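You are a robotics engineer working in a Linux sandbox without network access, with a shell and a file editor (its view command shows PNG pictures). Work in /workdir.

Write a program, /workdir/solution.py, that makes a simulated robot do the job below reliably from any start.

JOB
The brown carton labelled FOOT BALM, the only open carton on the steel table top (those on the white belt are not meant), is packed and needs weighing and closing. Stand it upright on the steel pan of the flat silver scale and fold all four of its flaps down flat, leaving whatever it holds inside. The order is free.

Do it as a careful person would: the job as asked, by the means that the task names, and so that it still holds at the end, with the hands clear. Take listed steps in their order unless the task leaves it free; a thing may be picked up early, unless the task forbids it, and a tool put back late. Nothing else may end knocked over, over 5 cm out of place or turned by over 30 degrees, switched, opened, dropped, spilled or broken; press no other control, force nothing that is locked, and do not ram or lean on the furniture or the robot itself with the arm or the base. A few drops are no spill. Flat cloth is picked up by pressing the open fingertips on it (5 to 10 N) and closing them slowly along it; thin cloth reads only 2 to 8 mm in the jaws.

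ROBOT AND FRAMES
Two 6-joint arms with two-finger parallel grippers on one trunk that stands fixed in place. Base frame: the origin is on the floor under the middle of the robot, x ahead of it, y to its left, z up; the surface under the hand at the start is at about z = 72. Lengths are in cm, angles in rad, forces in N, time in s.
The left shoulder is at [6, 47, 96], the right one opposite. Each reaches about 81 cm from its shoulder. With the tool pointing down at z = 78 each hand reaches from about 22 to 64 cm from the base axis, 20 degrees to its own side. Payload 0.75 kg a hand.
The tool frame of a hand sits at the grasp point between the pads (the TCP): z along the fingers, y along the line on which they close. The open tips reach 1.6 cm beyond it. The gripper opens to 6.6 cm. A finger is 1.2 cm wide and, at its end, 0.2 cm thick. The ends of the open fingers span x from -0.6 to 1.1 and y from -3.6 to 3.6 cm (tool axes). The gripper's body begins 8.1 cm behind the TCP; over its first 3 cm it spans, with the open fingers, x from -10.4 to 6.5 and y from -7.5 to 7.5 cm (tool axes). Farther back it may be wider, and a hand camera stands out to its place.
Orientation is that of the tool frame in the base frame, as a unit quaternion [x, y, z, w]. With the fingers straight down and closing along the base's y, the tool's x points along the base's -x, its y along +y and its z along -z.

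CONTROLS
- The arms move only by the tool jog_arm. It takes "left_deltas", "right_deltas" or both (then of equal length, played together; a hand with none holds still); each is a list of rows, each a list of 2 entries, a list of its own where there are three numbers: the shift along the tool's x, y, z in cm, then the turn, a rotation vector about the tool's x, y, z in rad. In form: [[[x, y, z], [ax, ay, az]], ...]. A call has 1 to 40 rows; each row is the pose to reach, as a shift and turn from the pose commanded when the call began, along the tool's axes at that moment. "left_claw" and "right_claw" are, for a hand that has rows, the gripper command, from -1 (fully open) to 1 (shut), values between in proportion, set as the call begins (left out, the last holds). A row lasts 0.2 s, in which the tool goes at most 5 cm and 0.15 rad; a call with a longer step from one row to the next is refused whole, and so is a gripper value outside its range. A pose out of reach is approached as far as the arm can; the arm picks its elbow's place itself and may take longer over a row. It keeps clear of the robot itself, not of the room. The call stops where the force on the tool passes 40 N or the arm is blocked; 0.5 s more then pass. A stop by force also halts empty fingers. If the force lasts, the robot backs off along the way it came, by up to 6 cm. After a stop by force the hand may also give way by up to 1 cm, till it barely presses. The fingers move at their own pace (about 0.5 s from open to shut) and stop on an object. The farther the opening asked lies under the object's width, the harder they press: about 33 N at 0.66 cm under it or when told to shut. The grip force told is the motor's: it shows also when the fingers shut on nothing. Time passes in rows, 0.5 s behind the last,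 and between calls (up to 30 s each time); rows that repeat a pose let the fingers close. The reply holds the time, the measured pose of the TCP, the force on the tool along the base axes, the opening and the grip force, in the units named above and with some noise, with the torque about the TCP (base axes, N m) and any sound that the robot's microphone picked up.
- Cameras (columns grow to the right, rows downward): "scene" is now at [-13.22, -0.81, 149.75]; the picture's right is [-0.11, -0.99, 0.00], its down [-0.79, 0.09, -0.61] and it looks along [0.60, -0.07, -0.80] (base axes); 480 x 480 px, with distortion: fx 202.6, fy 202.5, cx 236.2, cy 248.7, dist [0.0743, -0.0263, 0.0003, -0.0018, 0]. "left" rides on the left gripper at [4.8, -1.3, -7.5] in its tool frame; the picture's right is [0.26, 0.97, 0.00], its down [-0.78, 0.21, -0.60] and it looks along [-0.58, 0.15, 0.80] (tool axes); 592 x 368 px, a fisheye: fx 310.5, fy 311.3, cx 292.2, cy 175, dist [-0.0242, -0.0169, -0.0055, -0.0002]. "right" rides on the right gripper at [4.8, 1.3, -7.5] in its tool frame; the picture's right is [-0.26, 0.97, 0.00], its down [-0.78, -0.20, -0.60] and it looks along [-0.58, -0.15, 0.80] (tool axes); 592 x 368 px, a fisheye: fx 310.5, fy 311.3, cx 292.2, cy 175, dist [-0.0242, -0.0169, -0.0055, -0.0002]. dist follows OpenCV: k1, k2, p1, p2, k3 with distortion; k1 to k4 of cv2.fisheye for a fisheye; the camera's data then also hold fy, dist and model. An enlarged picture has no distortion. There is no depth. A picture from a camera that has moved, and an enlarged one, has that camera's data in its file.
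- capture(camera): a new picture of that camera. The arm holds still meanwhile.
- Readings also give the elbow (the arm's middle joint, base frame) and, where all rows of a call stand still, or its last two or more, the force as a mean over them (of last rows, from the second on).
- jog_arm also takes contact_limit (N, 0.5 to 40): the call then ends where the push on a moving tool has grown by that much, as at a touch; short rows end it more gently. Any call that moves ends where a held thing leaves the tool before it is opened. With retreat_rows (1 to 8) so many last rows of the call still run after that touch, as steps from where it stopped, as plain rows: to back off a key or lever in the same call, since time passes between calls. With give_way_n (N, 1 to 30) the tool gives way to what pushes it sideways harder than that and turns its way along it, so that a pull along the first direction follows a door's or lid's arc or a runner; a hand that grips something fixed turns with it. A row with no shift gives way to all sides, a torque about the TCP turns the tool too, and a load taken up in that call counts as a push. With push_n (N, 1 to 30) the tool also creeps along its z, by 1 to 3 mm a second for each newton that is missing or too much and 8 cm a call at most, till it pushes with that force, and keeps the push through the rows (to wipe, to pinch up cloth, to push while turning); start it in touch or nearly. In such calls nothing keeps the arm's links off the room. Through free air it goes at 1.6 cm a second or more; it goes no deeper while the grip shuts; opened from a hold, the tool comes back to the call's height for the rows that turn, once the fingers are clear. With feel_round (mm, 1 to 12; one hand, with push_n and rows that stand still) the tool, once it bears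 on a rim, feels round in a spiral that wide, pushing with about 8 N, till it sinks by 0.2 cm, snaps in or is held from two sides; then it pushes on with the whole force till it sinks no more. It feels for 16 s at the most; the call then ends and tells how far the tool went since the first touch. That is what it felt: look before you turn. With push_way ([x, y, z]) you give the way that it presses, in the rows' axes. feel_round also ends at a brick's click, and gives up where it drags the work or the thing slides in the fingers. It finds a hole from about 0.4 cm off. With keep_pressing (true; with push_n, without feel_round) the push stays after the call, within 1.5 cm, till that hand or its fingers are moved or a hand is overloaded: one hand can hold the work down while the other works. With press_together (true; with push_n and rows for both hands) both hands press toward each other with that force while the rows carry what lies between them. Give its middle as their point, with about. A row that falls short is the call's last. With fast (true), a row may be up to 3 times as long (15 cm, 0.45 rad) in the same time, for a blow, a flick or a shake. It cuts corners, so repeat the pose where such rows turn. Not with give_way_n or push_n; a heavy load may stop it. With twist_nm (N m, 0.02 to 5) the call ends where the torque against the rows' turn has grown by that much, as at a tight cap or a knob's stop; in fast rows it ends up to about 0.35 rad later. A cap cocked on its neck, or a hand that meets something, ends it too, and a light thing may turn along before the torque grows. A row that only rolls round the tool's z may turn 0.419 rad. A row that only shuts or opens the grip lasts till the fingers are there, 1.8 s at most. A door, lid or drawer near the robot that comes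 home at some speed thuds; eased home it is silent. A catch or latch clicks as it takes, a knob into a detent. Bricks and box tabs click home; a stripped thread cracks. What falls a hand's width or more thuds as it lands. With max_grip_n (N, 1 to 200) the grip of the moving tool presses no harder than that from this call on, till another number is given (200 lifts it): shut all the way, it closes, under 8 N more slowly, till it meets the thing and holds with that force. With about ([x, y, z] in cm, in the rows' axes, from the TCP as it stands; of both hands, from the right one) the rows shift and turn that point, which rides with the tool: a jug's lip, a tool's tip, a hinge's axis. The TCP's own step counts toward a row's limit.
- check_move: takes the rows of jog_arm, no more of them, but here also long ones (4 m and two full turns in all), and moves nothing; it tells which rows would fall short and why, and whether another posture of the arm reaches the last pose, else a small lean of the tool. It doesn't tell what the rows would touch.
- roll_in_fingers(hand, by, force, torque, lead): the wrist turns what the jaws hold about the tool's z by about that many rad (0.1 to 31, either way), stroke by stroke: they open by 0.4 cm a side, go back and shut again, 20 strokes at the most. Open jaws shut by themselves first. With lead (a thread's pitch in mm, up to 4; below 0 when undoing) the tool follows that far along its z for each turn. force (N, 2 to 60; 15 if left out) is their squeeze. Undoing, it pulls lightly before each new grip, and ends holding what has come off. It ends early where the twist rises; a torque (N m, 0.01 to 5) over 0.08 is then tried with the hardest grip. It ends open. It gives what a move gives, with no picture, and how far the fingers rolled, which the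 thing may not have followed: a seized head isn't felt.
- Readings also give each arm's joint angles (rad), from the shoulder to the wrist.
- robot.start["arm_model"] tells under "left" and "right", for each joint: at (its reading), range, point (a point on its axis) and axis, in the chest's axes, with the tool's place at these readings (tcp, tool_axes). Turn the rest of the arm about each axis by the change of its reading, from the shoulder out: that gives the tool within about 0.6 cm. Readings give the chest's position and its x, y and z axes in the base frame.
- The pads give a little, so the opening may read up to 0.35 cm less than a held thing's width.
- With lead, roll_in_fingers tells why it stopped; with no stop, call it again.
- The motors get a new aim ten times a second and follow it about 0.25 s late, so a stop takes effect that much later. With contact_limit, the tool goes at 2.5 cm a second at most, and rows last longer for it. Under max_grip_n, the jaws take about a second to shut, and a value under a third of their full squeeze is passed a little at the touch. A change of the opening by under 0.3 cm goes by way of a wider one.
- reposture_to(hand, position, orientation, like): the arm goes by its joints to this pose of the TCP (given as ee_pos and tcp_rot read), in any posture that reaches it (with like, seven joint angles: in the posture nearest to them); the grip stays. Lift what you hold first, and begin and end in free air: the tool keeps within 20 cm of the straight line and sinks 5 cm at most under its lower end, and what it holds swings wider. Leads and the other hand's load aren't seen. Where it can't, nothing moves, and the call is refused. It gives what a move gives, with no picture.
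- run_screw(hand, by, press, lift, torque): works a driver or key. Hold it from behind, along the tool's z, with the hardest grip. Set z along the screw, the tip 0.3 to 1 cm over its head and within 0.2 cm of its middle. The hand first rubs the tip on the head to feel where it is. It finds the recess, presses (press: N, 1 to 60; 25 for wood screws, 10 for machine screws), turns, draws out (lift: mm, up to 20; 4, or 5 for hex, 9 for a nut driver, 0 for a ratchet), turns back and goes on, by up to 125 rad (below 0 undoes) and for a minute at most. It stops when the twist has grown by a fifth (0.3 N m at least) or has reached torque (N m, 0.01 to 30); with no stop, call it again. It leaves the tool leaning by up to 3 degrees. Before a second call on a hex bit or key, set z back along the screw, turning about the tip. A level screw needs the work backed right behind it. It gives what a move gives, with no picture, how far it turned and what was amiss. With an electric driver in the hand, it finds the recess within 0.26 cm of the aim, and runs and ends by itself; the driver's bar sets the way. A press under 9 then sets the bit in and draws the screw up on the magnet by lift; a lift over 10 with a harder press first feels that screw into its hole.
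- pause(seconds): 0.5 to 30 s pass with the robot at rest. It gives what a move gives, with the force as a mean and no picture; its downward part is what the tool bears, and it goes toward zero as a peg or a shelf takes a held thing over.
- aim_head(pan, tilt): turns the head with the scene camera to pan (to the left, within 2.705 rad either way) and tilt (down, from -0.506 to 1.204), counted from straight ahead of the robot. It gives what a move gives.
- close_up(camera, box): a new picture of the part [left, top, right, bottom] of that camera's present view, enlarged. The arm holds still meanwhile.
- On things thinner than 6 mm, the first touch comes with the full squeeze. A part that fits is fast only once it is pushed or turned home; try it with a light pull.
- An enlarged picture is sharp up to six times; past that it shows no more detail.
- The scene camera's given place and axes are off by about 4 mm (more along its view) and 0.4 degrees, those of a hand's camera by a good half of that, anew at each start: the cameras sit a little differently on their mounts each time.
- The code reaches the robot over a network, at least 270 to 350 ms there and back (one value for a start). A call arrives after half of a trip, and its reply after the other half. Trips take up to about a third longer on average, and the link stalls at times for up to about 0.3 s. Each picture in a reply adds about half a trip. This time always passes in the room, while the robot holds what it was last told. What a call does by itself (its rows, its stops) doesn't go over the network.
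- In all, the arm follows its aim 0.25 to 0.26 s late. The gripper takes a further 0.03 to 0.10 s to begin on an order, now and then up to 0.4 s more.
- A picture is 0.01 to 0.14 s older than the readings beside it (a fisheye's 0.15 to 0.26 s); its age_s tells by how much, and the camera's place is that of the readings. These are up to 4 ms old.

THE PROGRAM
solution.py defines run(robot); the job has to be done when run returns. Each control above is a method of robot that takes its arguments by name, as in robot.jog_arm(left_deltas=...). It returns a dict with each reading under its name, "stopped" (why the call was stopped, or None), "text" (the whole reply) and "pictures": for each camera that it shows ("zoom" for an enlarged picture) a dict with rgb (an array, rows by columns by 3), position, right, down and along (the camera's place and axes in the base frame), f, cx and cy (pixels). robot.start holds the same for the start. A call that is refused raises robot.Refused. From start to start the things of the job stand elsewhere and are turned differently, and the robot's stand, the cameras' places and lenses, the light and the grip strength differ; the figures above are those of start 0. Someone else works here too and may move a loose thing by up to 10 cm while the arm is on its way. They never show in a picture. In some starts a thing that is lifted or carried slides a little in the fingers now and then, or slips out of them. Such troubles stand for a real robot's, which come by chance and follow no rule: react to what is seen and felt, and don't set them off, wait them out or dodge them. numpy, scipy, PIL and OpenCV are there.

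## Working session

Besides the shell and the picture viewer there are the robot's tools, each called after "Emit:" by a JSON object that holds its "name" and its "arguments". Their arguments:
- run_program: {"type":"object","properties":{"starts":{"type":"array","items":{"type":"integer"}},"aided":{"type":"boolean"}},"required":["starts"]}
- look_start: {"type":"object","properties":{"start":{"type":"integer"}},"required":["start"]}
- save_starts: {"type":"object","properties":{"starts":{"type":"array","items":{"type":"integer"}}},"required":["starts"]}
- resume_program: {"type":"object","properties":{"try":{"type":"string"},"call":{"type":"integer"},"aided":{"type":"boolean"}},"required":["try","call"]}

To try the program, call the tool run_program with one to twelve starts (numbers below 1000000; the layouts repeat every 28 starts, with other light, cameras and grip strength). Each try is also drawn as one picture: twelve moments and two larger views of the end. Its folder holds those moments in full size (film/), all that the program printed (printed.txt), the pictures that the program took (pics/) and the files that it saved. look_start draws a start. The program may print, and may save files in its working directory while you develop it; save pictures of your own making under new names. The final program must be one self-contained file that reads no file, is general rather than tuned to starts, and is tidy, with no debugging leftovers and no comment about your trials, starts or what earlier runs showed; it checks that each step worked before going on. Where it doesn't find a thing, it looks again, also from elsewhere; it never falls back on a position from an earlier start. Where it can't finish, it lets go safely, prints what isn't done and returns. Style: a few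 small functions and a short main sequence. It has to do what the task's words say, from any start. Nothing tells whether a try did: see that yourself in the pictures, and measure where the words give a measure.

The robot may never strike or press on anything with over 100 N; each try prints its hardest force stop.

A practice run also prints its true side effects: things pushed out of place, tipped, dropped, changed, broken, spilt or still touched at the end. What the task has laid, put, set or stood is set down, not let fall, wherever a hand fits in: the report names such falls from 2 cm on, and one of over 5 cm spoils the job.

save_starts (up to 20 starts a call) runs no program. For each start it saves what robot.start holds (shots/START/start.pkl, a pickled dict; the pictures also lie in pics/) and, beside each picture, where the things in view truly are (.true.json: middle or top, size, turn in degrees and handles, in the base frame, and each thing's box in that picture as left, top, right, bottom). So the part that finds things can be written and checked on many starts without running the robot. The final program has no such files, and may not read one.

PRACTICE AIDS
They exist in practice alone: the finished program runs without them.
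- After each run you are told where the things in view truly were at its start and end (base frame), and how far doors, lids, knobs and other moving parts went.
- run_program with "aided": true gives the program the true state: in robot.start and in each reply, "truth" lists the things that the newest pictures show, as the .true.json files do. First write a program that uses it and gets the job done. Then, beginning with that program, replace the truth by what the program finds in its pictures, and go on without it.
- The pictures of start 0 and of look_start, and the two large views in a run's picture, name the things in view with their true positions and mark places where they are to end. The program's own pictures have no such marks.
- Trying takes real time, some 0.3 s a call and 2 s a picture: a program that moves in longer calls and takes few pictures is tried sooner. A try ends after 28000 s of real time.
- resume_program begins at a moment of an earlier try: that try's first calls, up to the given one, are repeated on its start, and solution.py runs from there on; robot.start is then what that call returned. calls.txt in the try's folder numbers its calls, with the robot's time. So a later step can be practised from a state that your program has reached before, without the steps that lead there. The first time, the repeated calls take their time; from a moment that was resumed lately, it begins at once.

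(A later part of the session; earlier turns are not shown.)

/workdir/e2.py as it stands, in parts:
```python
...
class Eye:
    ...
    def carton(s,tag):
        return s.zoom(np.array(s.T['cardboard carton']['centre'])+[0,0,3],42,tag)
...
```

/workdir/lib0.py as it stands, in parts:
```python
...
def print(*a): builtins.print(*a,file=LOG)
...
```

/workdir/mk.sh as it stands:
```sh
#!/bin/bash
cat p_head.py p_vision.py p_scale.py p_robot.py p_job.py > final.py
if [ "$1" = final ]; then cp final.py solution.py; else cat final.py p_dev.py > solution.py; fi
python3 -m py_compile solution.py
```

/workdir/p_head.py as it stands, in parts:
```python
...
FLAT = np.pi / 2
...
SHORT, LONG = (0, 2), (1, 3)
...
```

```bash
cd /workdir && cat p_head.py p_job.py
```

```text
"""Stand the open carton on the scale's pan and fold its four flaps flat. Lengths in cm, angles in rad."""
from contextlib import suppress

import cv2
import numpy as np
from scipy.ndimage import map_coordinates
from scipy.spatial.transform import Rotation as Rot

UP = np.array([0.0, 0.0, 1.0])
TABLE, PAN = 72.0, 73.8
FLAT = np.pi / 2
CELL = 0.2
TABLE_MIDDLE = np.array([42.0, -2.0, 76.0])
HEAD_AIMS = ((-0.1, 0.95), (0.25, 0.75), (-0.45, 0.75))
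PARKED = {"left": [28, 42, 104, 0], "right": [28, -45, 104, 0]}
JOINTS = [0, 1, 3, 4, 5, 6]
TIP, HAND = 1.6, 21.6           # from the TCP and from the wrist to the fingertips
ARM, REACH = 58.0, 55.5         # from the shoulder to the wrist, and to a wall gripped from straight above
CLEAR = 95.0                    # fingertips at this height pass over the flaps
BITE, LIFT = 2.0, 4.0           # how far the fingers reach down a wall, and how high the carton is carried
PUSH_AT = 4.8                   # how far from its hinge a flap is pushed

# The carton's sides are numbered anticlockwise; 0 and 2 are the short ones.
SHORT, LONG = (0, 2), (1, 3)
NORMAL = np.array([[1.0, 0, 0], [0, 1, 0], [-1, 0, 0], [0, -1, 0]])
WALL_OUT = np.array([9.33, 6.93] * 2)
WALL_HALF = np.array([7.1, 9.5] * 2)
FLAP_HALF = np.array([6.5, 9.4] * 2)
HINGE_Z = np.array([11.13, 11.48] * 2)
FLAP_LENGTH, BOARD = 6.75, 0.34

# How far a fit may stray from its guess, for each of the carton's ten numbers.
LOOSE = np.array([2, 2, 1, 0.04, 0.04, 0.2] + [0.2] * 4)
STANDING = np.array([2, 2, 0.01, 0.002, 0.002, 0.2] + [0.2] * 4)
HANGING = np.array([2, 2, 0.5, 0.06, 0.06, 0.2] + [0.01] * 4)
RESTING = np.array([2, 2, 0.01, 0.03, 0.03, 0.2] + [0.01] * 4)


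class Unfinished(Exception):
    """The job cannot go on."""


def unit(v):
    return v / np.linalg.norm(v, axis=-1, keepdims=True)


def wrap(angle, period=2 * np.pi):
    return (angle + period / 2) % period - period / 2


def turned(angle):
    return Rot.from_rotvec(angle * UP).as_matrix()




def apart(a, b):
    return np.hypot(a[0] - b[0], a[1] - b[1])


def carried(pose, start, end):
    """Where a pose (x, y, z, yaw) gets to when it rides on a thing that goes from one pose to another."""
    turn = end[3] - start[3]
    return np.append(end[:3] + turned(turn) @ (pose[:3] - start[:3]), pose[3] + turn)


def spaced(points, step, turn):
    """The way from the first point through the others (three lengths, then angles), in short steps."""
    way = []
    for start, end in zip(points, points[1:]):
        count = max(np.linalg.norm((end - start)[:3]) / step, np.linalg.norm((end - start)[3:]) / turn)
        way.extend(np.linspace(start, end, int(count) + 2)[1:])
    return way




class Job:
    """The robot's parts, and where the carton and the scale's pan were last seen."""

    def __init__(self, robot):
        self.left, self.right = Arm(robot, "left"), Arm(robot, "right")
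        self.camera = Camera(robot)
        self.carton = self.pan = None
        self.folded = set()

    def get_ready(self):
        """Align the camera on the right fingertips, and take both hands out of its view."""
        self.left.park()
        self.right.grip(1)
        self.right.reach(np.array([28, -20, CLEAR, 0]))
        self.camera.align(self.right.pose()[:3] - [0.6, 0, 0])
        self.right.park()

    def find_scale(self):
        for overview in self.camera.overviews():
            _, pan = match_scale(overview, np.array([42, -10]), np.array([18, 35]), np.arange(-0.6, 0.61, 0.05))
            yaws = pan[3] + np.linspace(-0.06, 0.06, 9)
            score, pan = match_scale(self.camera.zoom(pan[:3], 50), pan[:2], 2, yaws)
            if score > 0.27:
                self.pan = pan
                return
        raise Unfinished("the scale was not found")

    def check_scale(self):
        """Find the scale anew if it shows clearly better at another place."""
        picture, yaws = self.camera.zoom(self.pan[:3], 60), self.pan[3] + np.arange(-0.5, 0.51, 0.025)
        here, _ = match_scale(picture, self.pan[:2], 1, yaws)
        best, pan = match_scale(picture, self.pan[:2], 12, yaws)
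        if best > max(here + 0.1, 0.27):
            self.pan = pan

    def find_carton(self):
        """Look where the carton should be; if it does not show clearly there, search the table."""
        best, flaps = 0, np.full(4, -0.09)
        if self.carton:
            flaps, picture = self.carton.flaps, self.camera.close_to(self.carton)
            self.carton = fit_at_rest(picture, self.carton, self.pan)
            best = clarity(picture, self.carton)
            if best > 0.52:
                return picture
        for overview in self.camera.overviews():
            for guess in search_carton(overview, flaps)[:2]:
                closer = self.camera.close_to(guess)
                found = fit_at_rest(closer, guess, self.pan)
                if clarity(closer, found) > best + 0.02:
                    best, self.carton, picture = clarity(closer, found), found, closer
            if best > 0.45:
                return picture
        self.carton = None
        raise Unfinished("the carton was not found standing upright")

    def still_there(self):
        """Whether the carton, with a hand over it, shows where it was last seen."""
        picture = self.camera.close_to(self.carton)
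        seen = snap(picture, self.carton, 1.0, RESTING)
        shifted = apart(seen.pos, self.carton.pos) > 1.2 or abs(seen.yaw - self.carton.yaw) > 0.1
        return clarity(picture, seen) > 0.36 and not shifted

    def on_pan(self, within):
        askew = abs(wrap(self.carton.yaw - self.pan[3] - np.pi / 2, np.pi))
        return apart(self.carton.pos, self.pan) < within and askew < 0.08 * within and self.carton.rot[2, 2] > 0.999

    def plan_carry(self):
        """Which arm takes which wall, and where to: the pan, or else a spot that the right arm reaches."""
        def excess(arm, side, carton=self.carton):
            return apart(carton.hinge(side), arm.shoulder) - REACH

        arm, side = self.right, min(LONG, key=lambda side: excess(self.right, side))
        goal = self.pan + [0, 0, 0, np.pi / 2]
        if excess(arm, side) > 0:
            arm, side = min(((arm, side) for arm in (self.left, self.right) for side in range(4)),
                            key=lambda pair: max(excess(*pair), 0) + 0.01 * excess(*pair) + (pair[1] in SHORT))
            goal = np.array([max(self.pan[0] - 8, 33), max(self.pan[1] + 22, 0), TABLE, 0])
        yaw = self.carton.yaw + wrap(goal[3] - self.carton.yaw, np.pi)
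        ends = [self.carton.upright_at([*goal[:3], yaw + half]) for half in (-np.pi, 0, np.pi)]
        return arm, side, min(ends, key=lambda c: abs(c.yaw - self.carton.yaw) + 3 * max(excess(arm, side, c), 0))

    def take_hold(self, arm, side, end):
        """Pinch the middle of a wall from above, with the wrist free for the turn to come."""
        hinge, half_turn = self.carton.hinge(side), (end.yaw - self.carton.yaw) / 2
        along = self.carton.yaw + (side + 1) * np.pi / 2
        yaw = arm.unwound([*(hinge + end.hinge(side)) / 2, along + half_turn], np.pi)[3] - half_turn
        astride = hinge + 0.4 * self.carton.outward(side)
        arm.grip(-0.8)
        for height, step in ((FLAP_LENGTH + 2.7, 3), (1, 1.5)):
            if not (arm.reach(np.append(astride + height * UP, yaw), step=step) and self.still_there()):
                return False
        arm.move(np.append(hinge - BITE * UP, yaw), step=0.7)
        arm.grip(1)
        return arm.holds_card()

    def watch_held(self, arm, side):
        """Look at the carton in the hand and lean the hand to level it. False if it has sunk or got away."""
        picture, tips = self.camera.close_to(self.carton), arm.pose()[:3]
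        guesses = [self.carton.changed(2, self.carton.pos[2] - sink) for sink in (0, 2, 4)]
        seen = max((snap(picture, guess, 1.2, HANGING) for guess in guesses), key=lambda c: likeness(picture, c))
        if clarity(picture, seen) < 0.36:
            return False
        self.carton = seen
        arm.trim = np.clip(arm.trim + 0.7 * np.cross(seen.rot[:, 2], UP), -0.1, 0.1)
        bite = seen.hinge(side)[2] - tips[2]
        return arm.holds_card() and apart(seen.hinge(side), tips) < 3 and bite > 0.4 and seen.rot[2, 2] > np.cos(0.2)

    def carry(self, arm, side, end):
        """Take the held carton, low and in short legs, to above its goal. False if it gets loose."""
        start = self.carton.upright_at(self.carton.pose).changed(6 + side, 0)
        hold = np.append(start.hinge(side) - BITE * UP, arm.pose()[3])
        lifted, over = (np.array([*c.pos[:2], TABLE + LIFT, c.yaw]) for c in (start, end))
        lane = np.append(np.clip(lifted[0], 33, max(over[0], 33)), lifted[1:])
        way = spaced([lifted, lane, over], 2, 0.1)
        sunk = 0
        for leg in [spaced([start.pose, lifted], 1, 0.1), *np.array_split(way, 1 + len(way) // 5)]:
            moved = arm.move(*(carried(hold, start.pose, pose) + [0, 0, sunk, 0] for pose in leg))
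            self.carton = start.upright_at(carried(start.pose, hold, arm.pose()))
            if not (self.watch_held(arm, side) and moved):
                return False
            sunk = np.clip(arm.pose()[2] + BITE - self.carton.hinge(side)[2] - 0.4, 0, 1.2)
        return True

    def set_down(self, arm, side, end, within):
        """Lower the held carton onto its goal; lift it and set it again while it shows off the mark."""
        for attempt in range(3):
            hold = arm.pose() + np.append(end.hinge(side) - self.carton.hinge(side), end.yaw - self.carton.yaw)
            hold[2] = end.hinge(side)[2] - BITE
            if attempt:
                arm.to_height(hold[2] + 2, step=0.6)
            landed = arm.move(hold + [0, 0, 1.4, 0], step=0.8) and arm.move(hold - [0, 0, 0.3, 0], step=0.4)
            self.carton = self.carton.upright_at(end.pose)
            picture = self.camera.close_to(self.carton)
            seen = snap(picture, self.carton, 1.2, RESTING)
            if not landed or clarity(picture, seen) < 0.36:
                return
            self.carton = seen
            if apart(seen.pos, end.pos) < within and abs(seen.yaw - end.yaw) < 0.08 * within:
                return

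    def let_go(self, arm):
        """Open the hand, having lowered whatever it still holds, and take it away."""
        if arm.holds_card() and self.carton:
            gap = min(corner[2] - floor_under(corner, self.pan) for corner in self.carton.corners())
            if gap > 0.6:
                arm.to_height(arm.pose()[2] - gap, step=0.5)
        if arm.pose()[2] < CLEAR - 1 and arm.reading("opening") < 1:
            arm.grip(-0.3)
        arm.park()

    def stand_on_pan(self, within):
        for _ in range(10):
            if self.on_pan(within) or self.folded & set(LONG):
                break
            arm, side, end = self.plan_carry()
            if self.take_hold(arm, side, end) and self.carry(arm, side, end):
                self.set_down(arm, side, end, 0.5 if end.pos[2] == PAN else 2)
            self.let_go(arm)
            self.check_scale()
            self.find_carton()
        if not self.on_pan(2.5):
            raise Unfinished("the carton could not be brought onto the pan")

    def push_flap(self, side, angle):
        """Sweep a flap inward with the shut fingers and ease it down to this angle. False if it was not touched."""
        arm, hinge, inward = self.right, self.carton.hinge(side), -self.carton.outward(side)
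        yaw = arm.unwound([*hinge, self.carton.yaw + side * np.pi / 2], np.pi)[3]
        angles = np.append(np.linspace(min(self.carton.flaps[side], 0) - 0.42, 1.3, 14), angle)
        arc = [np.append(hinge + inward * (PUSH_AT * sin - 0.9 * cos) + UP * (PUSH_AT * cos + BOARD / 2), yaw)
               for sin, cos in zip(np.sin(angles), np.cos(angles))]
        arm.grip(1)
        ready = arm.reach(np.array([*arc[0][:2], CLEAR, yaw]), step=3) and self.still_there()
        if ready and arm.move(*arc[:-1], step=1.2):
            for z in arc[-1][2] + np.array([0.6, 0]):
                if arm.pose()[2] > z + 0.08 and not arm.to_height(z, step=0.15):
                    break
            self.carton = self.carton.changed(6 + side, min(angle, FLAT + 0.05))
        arm.park()
        return ready

    def fold(self, side):
        """Fold a flap, a little deeper each time until it shows flat. A short flap that stands up blocks a long one."""
        angle, enough = np.radians((89.5, 90.5) if side in SHORT else (94, 87))
        for _ in range(5):
            self.stand_on_pan(1.5)
            pushed = self.push_flap(side, angle)
            picture = self.find_carton()
            if pushed:
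                self.carton = snap(picture, read_flap(picture, self.carton, side), 0.25, STANDING)
                if self.carton.flaps[side] > enough:
                    self.folded.add(side)
                    return
                angle = min(angle + 0.06, FLAT + 0.2)
                if side in LONG and self.carton.flaps[side] < 0.8 and not self.folded & set(LONG):
                    for blocking in SHORT:
                        self.push_flap(blocking, angle)
        raise Unfinished("a flap does not lie flat")

    def give_up(self, reason):
        placed = self.carton is not None and self.on_pan(2.5)
        print(f"Not done, as {reason}: the carton is {'' if placed else 'not '}on the pan, "
              f"and {4 - len(self.folded)} of its flaps are still to be folded.")
        for arm in (self.left, self.right):
            with suppress(arm.robot.Refused):
                self.let_go(arm)


def run(robot):
    job = Job(robot)
    try:
        job.get_ready()
        job.find_scale()
        job.find_carton()
        job.stand_on_pan(1.0)
        for side in SHORT + LONG:
            job.fold(side)
        job.stand_on_pan(2.5)
        print("The carton stands on the scale with its four flaps folded down.")
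    except (Unfinished, robot.Refused) as reason:
        job.give_up(reason)
```

```bash
cd /workdir && cat p_vision.py p_scale.py
```

```text
class Carton:
    """The carton as ten numbers: middle of its bottom, roll, pitch, yaw and the four flap angles."""

    def __init__(self, state):
        self.state = np.array(state, float)
        self.pos, self.yaw, self.flaps = self.state[:3], self.state[5], self.state[6:]
        self.pose = self.state[[0, 1, 2, 5]]
        self.rot = Rot.from_euler("xyz", self.state[3:6]).as_matrix()

    def changed(self, index, value):
        state = self.state.copy()
        state[index] = value
        return Carton(state)

    def upright_at(self, pose):
        return Carton([*pose[:3], 0, 0, pose[3], *self.flaps])

    def hinge(self, side):
        return self.pos + self.rot @ (NORMAL[side] * WALL_OUT[side] + UP * HINGE_Z[side])

    def outward(self, side):
        return turned(self.yaw) @ NORMAL[side]

    def boards(self):
        """Middles and half axes of the four walls and the four flaps."""
        along = np.cross(UP, NORMAL)
        sin, cos = np.sin(self.flaps)[:, None], np.cos(self.flaps)[:, None]
        foot, rise = NORMAL * WALL_OUT[:, None], UP * HINGE_Z[:, None] / 2
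        reach = (UP * cos - NORMAL * sin) * FLAP_LENGTH / 2
        walls = np.stack([along * WALL_HALF[:, None], NORMAL * BOARD / 2, rise], 1)
        flaps = np.stack([along * FLAP_HALF[:, None], (NORMAL * cos + UP * sin) * BOARD / 2, reach], 1)
        middles = np.vstack([foot + rise, foot + 2 * rise + reach])
        return self.pos + middles @ self.rot.T, np.vstack([walls, flaps]) @ self.rot.T

    def edge_points(self):
        middles, axes = self.boards()
        return middles[EDGE_BOARD] + np.einsum("ni,nij->nj", EDGE_SPOT, axes[EDGE_BOARD])

    def edges_in_sight(self, eye):
        middles, axes = self.boards()
        inverse = np.linalg.inv(axes)
        start = (self.edge_points() - middles[:, None]) @ inverse
        ray = (eye - middles[:, None]) @ inverse - start + 1e-9
        size = np.array([0.995, 0.8, 0.99])
        low, high = (-size - start) / ray, (size - start) / ray
        enter, leave = np.minimum(low, high).max(2), np.maximum(low, high).min(2)
        return ~((enter < leave) & (leave > 0)).any(0)

    def corners(self):
        middles, axes = self.boards()
        return (middles[:, None] + np.array([[-1, 1, -1], [1, 1, -1], [1, 1, 1], [-1, 1, 1]]) @ axes).reshape(-1, 3)


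def edge_samples():
    """Spots along the boards' edges: which board, where on it, and along which of its axes the edge runs."""
    across, upward = np.linspace(-0.92, 0.92, 16), np.linspace(-0.8, 0.85, 8)
    rows = []
    for board in range(8):
        for face in (1,) if board < 4 else (1, -1):
            rows += [(board, s, face, end, 0) for end in ((-1, 1) if board < 4 else (1,)) for s in across]
            rows += [(board, end, face, s, 2) for end in (-1, 1) for s in upward]
    rows = np.array(rows)
    return rows[:, 0].astype(int), rows[:, 1:4], rows[:, 4].astype(int)


EDGE_BOARD, EDGE_SPOT, EDGE_AXIS = edge_samples()


class Picture:
    """An enlarged picture, with its pixels sorted into card and robot, and its gradients."""

    def __init__(self, shot, shift=(0.0, 0.0)):
        self.eye, self.f = np.array(shot["position"]), shot["f"]
        self.axes = np.array([shot["right"], shot["down"], shot["along"]])
        self.centre = np.array([shot["cx"], shot["cy"]]) + self.f * np.array(shift)
        rgb = shot["rgb"].astype(np.float32) + 6
        top = rgb.max(2)
        pale = (top - rgb.min(2) < 0.25 * top) & (top > 90)
        rgb /= np.median(rgb[pale], 0) if pale.any() else 180.0
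        red, green, blue = cv2.split(cv2.GaussianBlur(rgb, (0, 0), 1.0))
        warmth = (red - blue) / np.maximum(red, blue)
        self.card = (warmth > 0.24) & (red > green)
        self.robot = (warmth < 0.15) & (green < 0.5)
        self.greenness = np.minimum(green - red, green - blue) / green
        self.light = np.log(cv2.GaussianBlur(rgb.mean(2), (0, 0), 0.7))
        self.slopes = [np.gradient(layer)[::-1] for layer in (self.light, 2 * warmth)]
        solid = cv2.morphologyEx(self.robot.astype(np.uint8), cv2.MORPH_OPEN, np.ones((4, 4)))
        self.hidden = cv2.dilate(solid, np.ones((7, 7))) > 0

    def pixel(self, points):
        ray = (points - self.eye) @ self.axes.T
        return self.centre + self.f * ray[..., :2] / ray[..., 2:]

    def at(self, layer, pixels, outside=0.0):
        return map_coordinates(layer, [pixels[..., 1], pixels[..., 0]], np.float32, order=1, cval=outside)

    def edge_strength(self, pixels, normals):
        """From 0 to 1: how clear an edge runs square to these normals."""
        across = along = 0
        for slope in self.slopes:
            dx, dy = (self.at(layer, pixels) for layer in slope)
            across = across + (dx * normals[..., 0] + dy * normals[..., 1]) ** 2
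            along = along + (dx * normals[..., 1] - dy * normals[..., 0]) ** 2
        strength = np.sqrt(np.maximum(across - 2 * along, 0))
        return strength / (strength + 0.08) * (1 - self.at(self.hidden, pixels, 1.0))


def carton_edges(picture, carton):
    """Pixels and normals of the carton's edge spots, and which of them the camera can see."""
    points = carton.edge_points()
    pixels = picture.pixel(points)
    run = unit(picture.pixel(points + 0.01 * carton.boards()[1][EDGE_BOARD, EDGE_AXIS]) - pixels)
    return pixels, run[:, ::-1] * [1, -1], carton.edges_in_sight(picture.eye)


def outline_match(picture, carton):
    """Up to 1: how well the carton's outline parts brown from the rest of the picture."""
    hull = cv2.convexHull(picture.pixel(carton.corners()).astype(np.float32))[:, 0]
    shape = np.zeros(picture.card.shape, np.uint8)
    for size, value in ((1.18, 2), (1.0, 1)):
        cv2.fillConvexPoly(shape, (hull.mean(0) + size * (hull - hull.mean(0))).round().astype(np.int32), value)
    inside, ring = (shape == 1) & ~picture.robot, shape == 2
    area = max(inside.sum(), 0.6 * cv2.contourArea(hull))
    return (2 * picture.card[inside].sum() - inside.sum() - picture.card[ring].sum()) / area


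def edge_evidence(picture, carton):
    """The picture's edge strength at the carton's edge spots in sight, and shares that count each line once."""
    pixels, normals, seen = carton_edges(picture, carton)
    seen &= picture.at(picture.hidden, pixels, 1.0) < 0.5
    pixels, normals = pixels[seen], normals[seen]
    apart = (pixels[:, None] - pixels).astype(np.float32)
    across = np.einsum("ijk,ik->ij", apart, normals.astype(np.float32))
    crowd = np.exp(-(across / 2.5) ** 2 - (apart ** 2).sum(2) / 14 ** 2).sum(1)
    return picture.edge_strength(pixels, normals), 1 / crowd


def clarity(picture, carton):
    """From 0 to 1: how clearly the picture shows the carton standing just so."""
    strength, share = edge_evidence(picture, carton)
    return strength @ share / max(share.sum(), 40)


def likeness(picture, carton):
    strength, share = edge_evidence(picture, carton)
    return (strength - 0.3) @ share + 30 * outline_match(picture, carton)


def snap(picture, guess, blur, slack):
    """Pull the carton's edges onto the picture's, seeking them within about blur cm at first."""
    carton = guess
    for width in np.geomspace(blur * picture.f / np.linalg.norm(guess.pos - picture.eye), 1.0, 9):
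        pixels, normals, seen = carton_edges(picture, carton)
        moved = [picture.pixel(Carton(carton.state + step).edge_points()) for step in np.diag(slack) * 1e-3]
        gain = (1e3 * ((moved - pixels) * normals).sum(2)).T[seen]
        offsets = np.linspace(-2.5, 2.5, 2 * int(4 * width) + 3) * width
        normals = normals[seen, None]
        strength = picture.edge_strength(pixels[seen, None] + offsets[:, None] * normals, normals) ** 3
        prior, step = (guess.state - carton.state) / slack, np.zeros(10)
        for _ in range(5):
            votes = strength * np.exp(-0.5 * ((offsets - (gain @ step)[:, None]) / width) ** 2)
            total = votes.sum(1) + 1e-9
            weight = total / (total + 0.1) / (3 * width) ** 2
            step = np.linalg.solve(gain.T @ (weight[:, None] * gain) + np.eye(10),
                                   gain.T @ (weight * (votes @ offsets) / total) + prior)
        carton = Carton(carton.state + step * slack)
    return carton


def read_flap(picture, carton, side):
    """The carton with this flap at another angle, if the picture bears that out clearly better."""
    angles = np.radians(np.arange(-40, 92 if side in LONG else 120, 2))
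    best = max((carton.changed(6 + side, angle) for angle in angles), key=lambda c: likeness(picture, c))
    return best if likeness(picture, best) > likeness(picture, carton) + 1 else carton


def floor_under(point, pan):
    x, y, _ = (point - pan[:3]) @ turned(pan[3])
    return PAN if abs(x + 1.8) < 13 and abs(y) < 11 else TABLE


def fit_at_rest(picture, guess, pan):
    """The carton near this guess: upright on the table or the scale, unless it plainly leans."""
    loose = snap(picture, guess, 1.2, LOOSE)
    ray = loose.pos + 9 * UP - picture.eye
    foot = loose.pos + ray * (floor_under(loose.pos, pan) - loose.pos[2]) / ray[2]
    upright = snap(picture, Carton([*foot, 0, 0, *loose.state[5:]]), 0.5, STANDING)
    leans = loose.rot[2, 2] < np.cos(0.06) and clarity(picture, loose) > clarity(picture, upright) + 0.04
    return loose if leans else upright


def search_carton(picture, flaps):
    """The likeliest few places of a carton with these flap angles, the best first."""
    spots = np.array([(x, y, TABLE + 0.8) for x in np.arange(22, 62, 1.5) for y in np.arange(-42, 38, 1.5)])
    vote = picture.card * 2.0 - 1 + picture.robot
    found = []
    for yaw in np.arange(0, np.pi, np.pi / 18):
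        shape = Carton([0, 0, 0, 0, 0, yaw, *flaps])
        body = (shape.edge_points()[::5] - 9 * UP) * 0.9 + 9 * UP
        score = picture.at(vote, picture.pixel(spots[:, None] + body), -1).mean(1)
        found += [(value, shape, spot) for value, spot in zip(score, spots) if value > 0.25]
    found.sort(key=lambda item: -item[0])
    options = [shape.changed(slice(0, 3), spot) for _, shape, spot in found[:900]]
    options.sort(key=lambda c: -outline_match(picture, c))
    best = []
    for option in options:
        if all(apart(option.pos, b.pos) > 5 or abs(wrap(option.yaw - b.yaw, np.pi)) > 0.4 for b in best):
            best.append(option)
    return sorted((snap(picture, option, 1.5, LOOSE) for option in best[:8]), key=lambda c: -likeness(picture, c))


def top_view_features(light, greenness):
    """Edges as two layers that tell their direction, whichever side is the brighter, and green patches as a third."""
    dy, dx = np.gradient(cv2.GaussianBlur(light.astype(np.float32), (0, 0), 0.7))
    edges = np.dstack([dx * dx - dy * dy, 2 * dx * dy]) / (dx * dx + dy * dy + 0.015 ** 2)[..., None]
    green = np.clip(greenness / 0.05, 0, 1).astype(np.float32)
    return cv2.GaussianBlur(np.dstack([edges, green - cv2.GaussianBlur(green, (0, 0), 6)]), (0, 0), 0.7)


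def scale_pattern(yaw):
    """The scale's top with its display and its button, seen from above around the middle of the pan."""
    x, y = np.tensordot(turned(-yaw)[:2, :2], np.mgrid[-90:91, -90:91] * CELL, 1)
    outline = np.hypot(np.maximum(abs(x + 1.8) - 11, 0), np.maximum(abs(y) - 9, 0)) - 1.9
    display = np.maximum(abs(x + 11.7) - 1.2, abs(y) - 3)
    button = np.hypot(x + 11.7, y + 7.1) - 0.95
    pattern = sum(weight * top_view_features(0.08 * np.clip(gap / CELL, -0.5, 0.5), green * (gap < 0))
                  for weight, gap, green in ((1, outline, 0), (1.5, display, 1), (4, button, 0)))
    return pattern / np.linalg.norm(pattern, axis=2).sum()


def match_scale(picture, middle, within, yaws):
    """The best match for the scale with its pan this near a point: the score, and the pan's x, y, z and yaw."""
    low, high = middle - within - 90 * CELL, middle + within + 90.5 * CELL
    x, y = np.mgrid[low[0]:high[0]:CELL, low[1]:high[1]:CELL]
    plane = np.dstack([x, y, np.full(x.shape, PAN)])
    pixels = picture.pixel(plane)
    view = top_view_features(picture.at(picture.light, pixels), picture.at(picture.greenness, pixels))
    view *= picture.at(~picture.card, pixels)[..., None]
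    scores = np.array([cv2.matchTemplate(view, scale_pattern(yaw), cv2.TM_CCORR) for yaw in yaws])
    turn, row, column = np.unravel_index(scores.argmax(), scores.shape)
    return scores.max(), np.append(plane[row + 90, column + 90], yaws[turn])
```

```bash
cd /workdir && cat p_robot.py p_dev.py sm.py dv.py; ls runs
```

```text
class Camera:
    """The head camera."""

    def __init__(self, robot):
        self.robot, self.shift = robot, np.zeros(2)
        self.aim(*HEAD_AIMS[0])

    def aim(self, pan, tilt):
        self.robot.aim_head(pan=pan, tilt=tilt)
        self.view = Picture(self.robot.capture(camera="scene")["pictures"]["scene"])

    def zoom(self, point, span):
        """An enlarged picture that takes in about span cm around this point."""
        half = int(span / 2 * self.view.f / ((point - self.view.eye) @ self.view.axes[2]))
        half = min(half, min(self.view.card.shape) // 2)
        middle = np.clip(self.view.pixel(point), half, np.array(self.view.card.shape[::-1]) - half).astype(int)
        box = np.r_[middle - half, middle + half].tolist()
        return Picture(self.robot.close_up(camera="scene", box=box)["pictures"]["zoom"], self.shift)

    def overviews(self):
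        """Pictures of the whole table: one as the head stands, then more with the head turned other ways."""
        yield self.zoom(TABLE_MIDDLE, 105)
        for aim in HEAD_AIMS[::-1]:
            self.aim(*aim)
            yield self.zoom(TABLE_MIDDLE, 105)

    def close_to(self, carton):
        return self.zoom(carton.pos + 9 * UP, 42)

    def align(self, tip):
        """Shift all later pictures so that the shut fingertips show where the arm has them."""
        picture = self.zoom(tip, 24)
        expected = picture.pixel(tip)
        dark = cv2.morphologyEx(np.uint8(picture.robot & (picture.light < np.log(0.36))), cv2.MORPH_OPEN, np.ones((3, 3)))
        labels = cv2.connectedComponents(dark)[1]
        above = labels[40:200, 160:320]
        if above.any():
            rows, columns = np.nonzero(labels == np.bincount(above[above > 0]).argmax())
            shift = ([columns[rows > rows.max() - 4].mean(), rows.max()] - expected) / picture.f
            if np.linalg.norm(shift) < 0.04:
                self.shift += shift


class Arm:
    """An arm with its fingers pointing down. A pose is the x, y and z of the fingertips and the hand's yaw."""

    def __init__(self, robot, side):
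        self.robot, self.side, self.model = robot, side, robot.start["arm_model"][side]
        self.chest = np.array(robot.start["chest position"])
        self.shoulder = self.chest + self.model["point"][1]
        self.reply, self.lag, self.trim = robot.start, np.zeros(6), np.zeros(3)

    def reading(self, name):
        return np.array(self.reply[f"{self.side}_{name}"])

    def holds_card(self):
        return 0.08 < self.reading("opening") < 1

    def bearing(self, point):
        return np.arctan2(point[1] - self.shoulder[1], point[0] - self.shoulder[0])

    def unwound(self, pose, period=2 * np.pi):
        """The same pose with the wrist rolled as little as can be; with a period of pi the fingers may swap."""
        return np.append(pose[:3], self.bearing(pose) + wrap(pose[3] - self.bearing(pose), period))

    def pose(self):
        axes = Rot.from_quat(self.reading("tcp_rot")).as_matrix()
        return self.unwound([*(self.reading("ee_pos") + TIP * axes[:, 2]), np.arctan2(-axes[0, 1], axes[1, 1])])

    def forward(self, angles):
        """The TCP, the tool's axes and the Jacobian at these joint angles."""
        rot, origin, lines = np.eye(3), self.chest, []
        for joint, angle in zip(JOINTS, angles):
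            axis, point = unit(np.array(self.model["axis"][joint])), np.array(self.model["point"][joint])
            lines.append((rot @ axis, rot @ point + origin))
            turn = Rot.from_rotvec(axis * (angle - self.model["at"][joint])).as_matrix()
            rot, origin = rot @ turn, origin + rot @ (point - turn @ point)
        tcp = rot @ self.model["tcp"] + origin
        jacobian = np.array([[*np.cross(axis, tcp - point), *axis] for axis, point in lines]).T
        return tcp, rot @ np.array(self.model["tool_axes"]).T, jacobian

    def inverse(self, angles, pose):
        """The joint angles near these for a pose; where it is far, the fingers lean outward to reach it."""
        back = self.shoulder - pose[:3]
        far = np.linalg.norm(back)
        widest = np.arccos(np.clip((far ** 2 + HAND ** 2 - ARM ** 2) / (2 * far * HAND), -1, 1))
        lean = max(np.arccos(back[2] / far) - widest, 0) * unit(np.cross(UP, back))
        axes = Rot.from_rotvec(lean + self.trim).as_matrix() @ turned(pose[3]) * [-1, 1, -1]
        for _ in range(4):
            tcp, now, jacobian = self.forward(angles)
            miss = np.r_[pose[:3] - TIP * axes[:, 2] - tcp, Rot.from_matrix(axes @ now.T).as_rotvec()]
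            angles = angles + np.clip(np.linalg.solve(jacobian, miss), -0.2, 0.2)
        return angles

    def rows(self, way):
        """Rows for this way, each leading the joints by what their friction and load hold back."""
        angles = self.reading("joint angles")[JOINTS]
        start, axes, _ = self.forward(angles + self.lag)
        rows = [np.zeros(6)]
        for pose in way:
            before, angles = angles, self.inverse(angles, pose)
            low = np.array([-2.5, -0.9 * apart(pose, self.shoulder), -18, -2.5, -6, -2.5]) / 1000
            high = np.array([2.5, -2, 5, 2.5, 6, 2.5]) / 1000
            self.lag = np.clip(self.lag + (high - low) * (angles - before) / 0.005, low, high)
            aim, aim_axes, _ = self.forward(angles + self.lag)
            rows.append(np.r_[(aim - start) @ axes, Rot.from_matrix(axes.T @ aim_axes).as_rotvec()])
        return np.reshape(spaced(rows, 4.8, 0.14), (-1, 2, 3)).tolist()

    def jog(self, rows, **options):
        self.reply = self.robot.jog_arm(**{f"{self.side}_deltas": rows}, **options)
        if self.reply["stopped"]:
            self.lag = np.zeros(6)
        return not self.reply["stopped"]

    def grip(self, claw):
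        return self.jog([[[0, 0, 0], [0, 0, 0]]] * 2, **{f"{self.side}_claw": claw})

    def move(self, *poses, step=2.5, **options):
        """Follow these poses. False if the robot stopped on the way."""
        way = spaced([self.pose(), *map(self.unwound, poses)], step, 0.1)
        return all(self.jog(self.rows(part), **options) for part in np.array_split(way, 1 + len(way) // 24))

    def reach(self, pose, within=0.5, **options):
        """Go to this pose and make up for what is left over."""
        for _ in range(3):
            if not self.move(pose, **options):
                return False
            if np.linalg.norm((self.pose() - pose)[:3]) < within:
                break
        return True

    def to_height(self, z, **options):
        x, y, _, yaw = self.pose()
        return self.move([x, y, z, yaw], **options)

    def rise(self):
        for _ in range(3):
            if self.pose()[2] < CLEAR - 1:
                self.to_height(CLEAR + 1, step=2)

    def park(self):
        self.rise()
        self.trim = np.zeros(3)
        self.move(PARKED[self.side], step=3.5)


# ---- development logging (not part of the final program) ----
import pickle, functools
np.set_printoptions(precision=2, suppress=True, linewidth=250)
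_LOG = open('log.txt', 'w', buffering=1)
_S = dict(n=0, T={}, tag='')
def log(*a): print(*a, file=_LOG)
def show(c): return None if c is None else '%s tilt %s yaw %.1f flaps %s' % (c.pos, np.degrees(c.state[3:5]).round(1), np.degrees(c.yaw), np.degrees(c.flaps).round())
def truth_line():
    T = _S['T']; c = T.get('cardboard carton')
    return c and 'TRUE %s yaw %s tilt %s foot %s flaps %s' % (c['centre'], c['yaw'], c['tilt'], c['foot_top_z'][0], [T.get(k + ' carton flap', {}).get('now') for k in ('right', 'back', 'left', 'front')])
def traced(cls, name, after):
    f = getattr(cls, name)
    def g(self, *a, **k):
        if cls is Job: _S['tag'] = name
        r = f(self, *a, **k); after(self, r, a, k); return r
    setattr(cls, name, g)
def _moved(s, r, a, k):
    g = s.unwound(np.array(a[-1], float)); e = s.pose() - g
    log('   [%.0f] %s move to %s err %s %.1fdeg F %s open %.2f gf %.0f %s %s' % (s.reply['time_s'], s.side[0], g, e[:3], np.degrees(e[3]), s.reading('ft_force').round(), s.reading('opening'), s.reading('finger_force'), s.reply['stopped'] or '', [x for x in s.reply['text'].split('\n') if not x.startswith(('left', 'right', 'chest', 'head', 'time'))] or ''))
traced(Arm, 'move', _moved)
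traced(Arm, 'grip', lambda s, r, a, k: log('   grip', a, 'open', s.reading('opening'), 'gf', s.reading('finger_force'), s.reply['stopped']))
traced(Camera, 'align', lambda s, r, a, k: log('align', s.shift * 100))
traced(Job, 'find_scale', lambda s, r, a, k: log('scale', s.pan, _S['T'].get('check scale pan', {}).get('top')))
traced(Job, 'check_scale', lambda s, r, a, k: log('check', s.pan))
traced(Job, 'find_carton', lambda s, r, a, k: log('carton', show(s.carton), 'clarity %.2f' % clarity(r, s.carton), truth_line()))
traced(Job, 'plan_carry', lambda s, r, a, k: log('plan', r[0].side, r[1], show(r[2])))
traced(Job, 'watch_held', lambda s, r, a, k: log('  held', r, show(s.carton).split(' flaps')[0], 'off', s.carton.hinge(a[1]) - a[0].pose()[:3], 'trim', np.degrees(a[0].trim[:2]).round(1), 'clarity %.2f' % _S['cl'], truth_line()))
for _n in ('still_there', 'take_hold', 'carry', 'set_down', 'fold', 'push_flap'):
    traced(Job, _n, lambda s, r, a, k, n=_n: log(n, r, show(s.carton), 'clarity %.2f' % _S['cl'], truth_line() if n == 'set_down' else ''))
_clarity, _match = clarity, match_scale
def clarity(p, c):
    _S['cl'] = _clarity(p, c); return _S['cl']
def match_scale(*a):
    r = _match(*a); log('   match %.2f' % r[0], r[1]); return r
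_run = run
class _Spy:
    def __init__(s, robot): s.r = robot
    def __getattr__(s, n): return getattr(s.r, n)
    def close_up(s, **k):
        r = s.r.close_up(**k)
        for t in r.get('truth') or []: _S['T'][t['name']] = t
        pickle.dump(dict(pic=r['pictures']['zoom'], truth=r.get('truth'), tag=_S['tag']), open('d%02d_%s.pkl' % (_S['n'], _S['tag']), 'wb')); _S['n'] += 1
        return r
def run(robot): _run(_Spy(robot))
import sys,re,glob
for d in sorted(glob.glob('runs/%s_start*'%sys.argv[1]),key=lambda d:int(d.split('start')[1])):
    L=open(d+'/log.txt').read().split('\n'); print('==',d)
    for l in L:
        l=re.sub(r'(TRUE.*) flaps \[.*',r'\1',l) if 'held' in l else l
        if re.search(sys.argv[2],l): print(re.sub(r'\s+',' ',l).replace('. ',' ')[:int(sys.argv[3]) if len(sys.argv)>3 else 200])
import sys,pickle,glob,cv2,numpy as np
run=sys.argv[1]; ims=[]
for k in sys.argv[2:]:
    f=glob.glob('runs/%s/d%02d_*.pkl'%(run,int(k)))[0]; im=pickle.load(open(f,'rb'))['pic']['rgb'][:,:,::-1].copy(); cv2.putText(im,f.split('/')[-1][:-4],(4,16),0,.55,(0,0,255),1); ims.append(im)
n=4 if len(ims)>6 else 3 if len(ims)>4 else len(ims)
while len(ims)%n: ims.append(ims[0]*0)
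cv2.imwrite('v/b.png',np.vstack([np.hstack(ims[k:k+n]) for k in range(0,len(ims),n)]))
003_start2
004_start2
005_start0
005_start1
005_start3
005_start4
005_start5
005_start6
006_start10
006_start11
006_start12
006_start7
006_start8
006_start9
007_start0
007_start1
008_start12
008_start13
008_start2
009_start11
009_start13
009_start22
009_start25
010_start14
010_start17
010_start18
010_start20
010_start23
010_start24
```

```bash
cd /workdir && python3 - <<'E'
import glob,json,re,pickle
for d in sorted(glob.glob('runs/0[01][089]_start*')):
    s=d.split('start')[1]
    f=glob.glob(f'shots/{s}/**/*scene.true.json',recursive=True)
    T=json.load(open(f[0]))
    T=T if isinstance(T,list) else T.get('things',T)
    t0={t['name']:t for t in T}
    last={}
    first={}
    for p in sorted(glob.glob(d+'/d*.pkl')):
        for t in pickle.load(open(p,'rb'))['truth'] or []:
            last[t['name']]=t; first.setdefault(t['name'],t)
    out=[]
    for n,t in t0.items():
        if n in last and 'centre' in t and 'flap' not in n:
            import numpy as np
            a=np.array(t['centre']);b=np.array(first[n]['centre']);c=np.array(last[n]['centre'])
            if np.linalg.norm(a-b)>0.5 or (np.linalg.norm(a-c)>0.5 and 'carton' not in n): out.append((n,a.tolist(),b.tolist(),c.tolist()))
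    print(d,out)
print([t for t in T if 'flap' in t['name']][0])
print([t['name'] for t in T])
E
```

```text
runs/008_start12 [('foot balm tube', [49.7, 7.9, 73.6], [46.5, 2.1, 73.6], [43.2, -21.1, 75.4]), ('tube cap', [56.2, -22.6, 74.0], [56.2, -22.6, 74.0], [48.8, 62.9, 75.5])]
runs/008_start13 [('tube cap', [61.2, -17.6, 74.0], [61.2, -17.6, 74.0], [48.1, -23.2, 76.3]), ('foot balm tube', [47.3, 20.4, 73.6], [41.7, 16.9, 73.6], [42.0, -17.8, 75.4]), ('body cream tube', [69.1, -17.5, 73.0], [67.4, -11.0, 73.0], [67.4, -24.0, 73.0])]
runs/008_start2 [('tube cap', [51.2, -27.6, 74.0], [24.2, -4.1, 74.5], [32.2, -20.0, 76.3]), ('foot balm tube', [32.0, -2.8, 73.6], [32.0, -2.8, 73.6], [38.3, -25.5, 75.4]), ('body cream tube', [57.4, -34.0, 73.0], [57.4, -21.0, 73.0], [57.4, -34.0, 73.0])]
runs/009_start11 [('foot balm tube', [30.6, 10.5, 73.6], [30.4, 3.9, 73.6], [42.9, -20.6, 75.4]), ('tube cap', [37.9, 7.4, 74.5], [23.1, 7.0, 74.5], [36.6, -15.1, 76.3])]
runs/009_start13 [('foot balm tube', [47.3, 20.4, 73.6], [41.7, 16.9, 73.6], [41.1, -17.5, 75.4]), ('body cream tube', [69.1, -17.5, 73.0], [67.4, -11.0, 73.0], [67.4, -24.0, 73.0])]
runs/009_start22 [('tube cap', [43.8, 67.9, 75.5], [51.2, -17.6, 74.0], [43.8, 67.9, 75.5]), ('foot balm tube', [28.5, 24.9, 73.6], [28.5, 24.9, 73.6], [35.3, -16.1, 75.4]), ('body cream tube', [57.4, -11.0, 73.0], [59.1, -17.5, 73.0], [57.4, -24.0, 73.0])]
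runs/009_start25 [('tube cap', [61.2, -17.6, 74.0], [44.3, 5.0, 74.5], [47.5, -24.9, 76.3]), ('foot balm tube', [46.0, 13.1, 73.6], [51.2, 8.9, 73.6], [41.2, -18.0, 75.4]), ('body cream tube', [69.1, -17.5, 73.0], [67.4, -11.0, 73.0], [67.4, -24.0, 73.0])]
runs/010_start14 [('tube cap', [51.7, 23.8, 74.5], [56.2, -17.6, 74.0], [48.8, 67.9, 75.5]), ('foot balm tube', [43.8, 24.3, 73.6], [43.8, 24.3, 73.6], [42.7, -15.9, 75.4]), ('body cream tube', [64.1, -17.5, 73.0], [64.1, -17.5, 73.0], [62.4, -24.0, 73.0])]
runs/010_start17 [('foot balm tube', [44.1, 15.6, 73.6], [40.1, 10.4, 73.6], [42.1, -26.0, 75.4]), ('tube cap', [56.2, -27.6, 74.0], [56.2, -27.6, 74.0], [48.8, 57.9, 75.5])]
runs/010_start18 [('tube cap', [56.2, -22.6, 74.0], [29.7, 27.6, 74.5], [36.3, -15.1, 76.3]), ('foot balm tube', [36.1, 22.3, 73.6], [29.9, 19.7, 73.6], [42.6, -21.2, 75.4])]
runs/010_start20 [('tube cap', [61.2, -22.6, 74.0], [42.4, 22.6, 74.5], [53.8, 62.9, 75.5]), ('foot balm tube', [48.0, 16.5, 73.6], [41.6, 14.7, 73.6], [47.1, -20.7, 75.4]), ('body cream tube', [67.4, -16.0, 73.0], [67.4, -16.0, 73.0], [67.4, -29.0, 73.0])]
runs/010_start23 [('tube cap', [51.2, -22.6, 74.0], [31.6, 0.5, 74.5], [31.4, -15.2, 76.3]), ('foot balm tube', [25.9, 6.5, 73.6], [25.9, 6.5, 73.6], [38.1, -20.6, 75.4]), ('body cream tube', [59.1, -22.5, 73.0], [59.1, -22.5, 73.0], [57.4, -29.0, 73.0])]
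runs/010_start24 [('tube cap', [42.3, -1.4, 74.5], [42.3, -1.4, 74.5], [31.8, -20.2, 76.3]), ('foot balm tube', [34.0, -1.8, 73.6], [34.0, -1.8, 73.6], [38.0, -25.7, 75.4])]
{'name': 'left carton flap', 'centre': [41.9, -5.5, 86.5], 'handles': [[41.9, -5.5, 88.6]], 'moves': 'turns', 'axis': [-0.72, -0.7, 0.0], 'pivot': [41.9, -5.5, 83.1], 'now': 0.0, 'shut_open': [90.0, 0.0], 'box': [191, 179, 222, 204]}
['cardboard carton', 'check scale pan', 'left carton flap', 'right carton flap', 'front carton flap', 'back carton flap', 'tube cap', 'foot balm tube', 'foot balm tube', 'tube cap', 'check scale', 'check scale tare button', 'taped carton']
```

```bash
cd /workdir && python3 - <<'E'
import re
s=open('p_job.py').read()
s=s.replace("np.radians((89.5, 90.5) if side in SHORT else (94, 87))","np.radians((90, 88.5) if side in SHORT else (94, 87))")
s=s.replace("angle = min(angle + 0.06, FLAT + 0.2)","angle += np.clip(enough - self.carton.flaps[side], 0.015, 0.05)")
open('p_job.py','w').write(s)
s=open('p_head.py').read()
s=s.replace("as_matrix()\n\n\n\n\ndef apart","as_matrix()\n\n\ndef apart")
open('p_head.py','w').write(s)
E
./mk.sh; grep -n "angle" p_job.py
```

```text
166:    def push_flap(self, side, angle):
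167:        """Sweep a flap inward with the shut fingers and ease it down to this angle. False if it was not touched."""
170:        angles = np.append(np.linspace(min(self.carton.flaps[side], 0) - 0.42, 1.3, 14), angle)
172:               for sin, cos in zip(np.sin(angles), np.cos(angles))]
179:            self.carton = self.carton.changed(6 + side, min(angle, FLAT + 0.05))
185:        angle, enough = np.radians((90, 88.5) if side in SHORT else (94, 87))
188:            pushed = self.push_flap(side, angle)
195:                angle += np.clip(enough - self.carton.flaps[side], 0.015, 0.05)
198:                        self.push_flap(blocking, angle)
```

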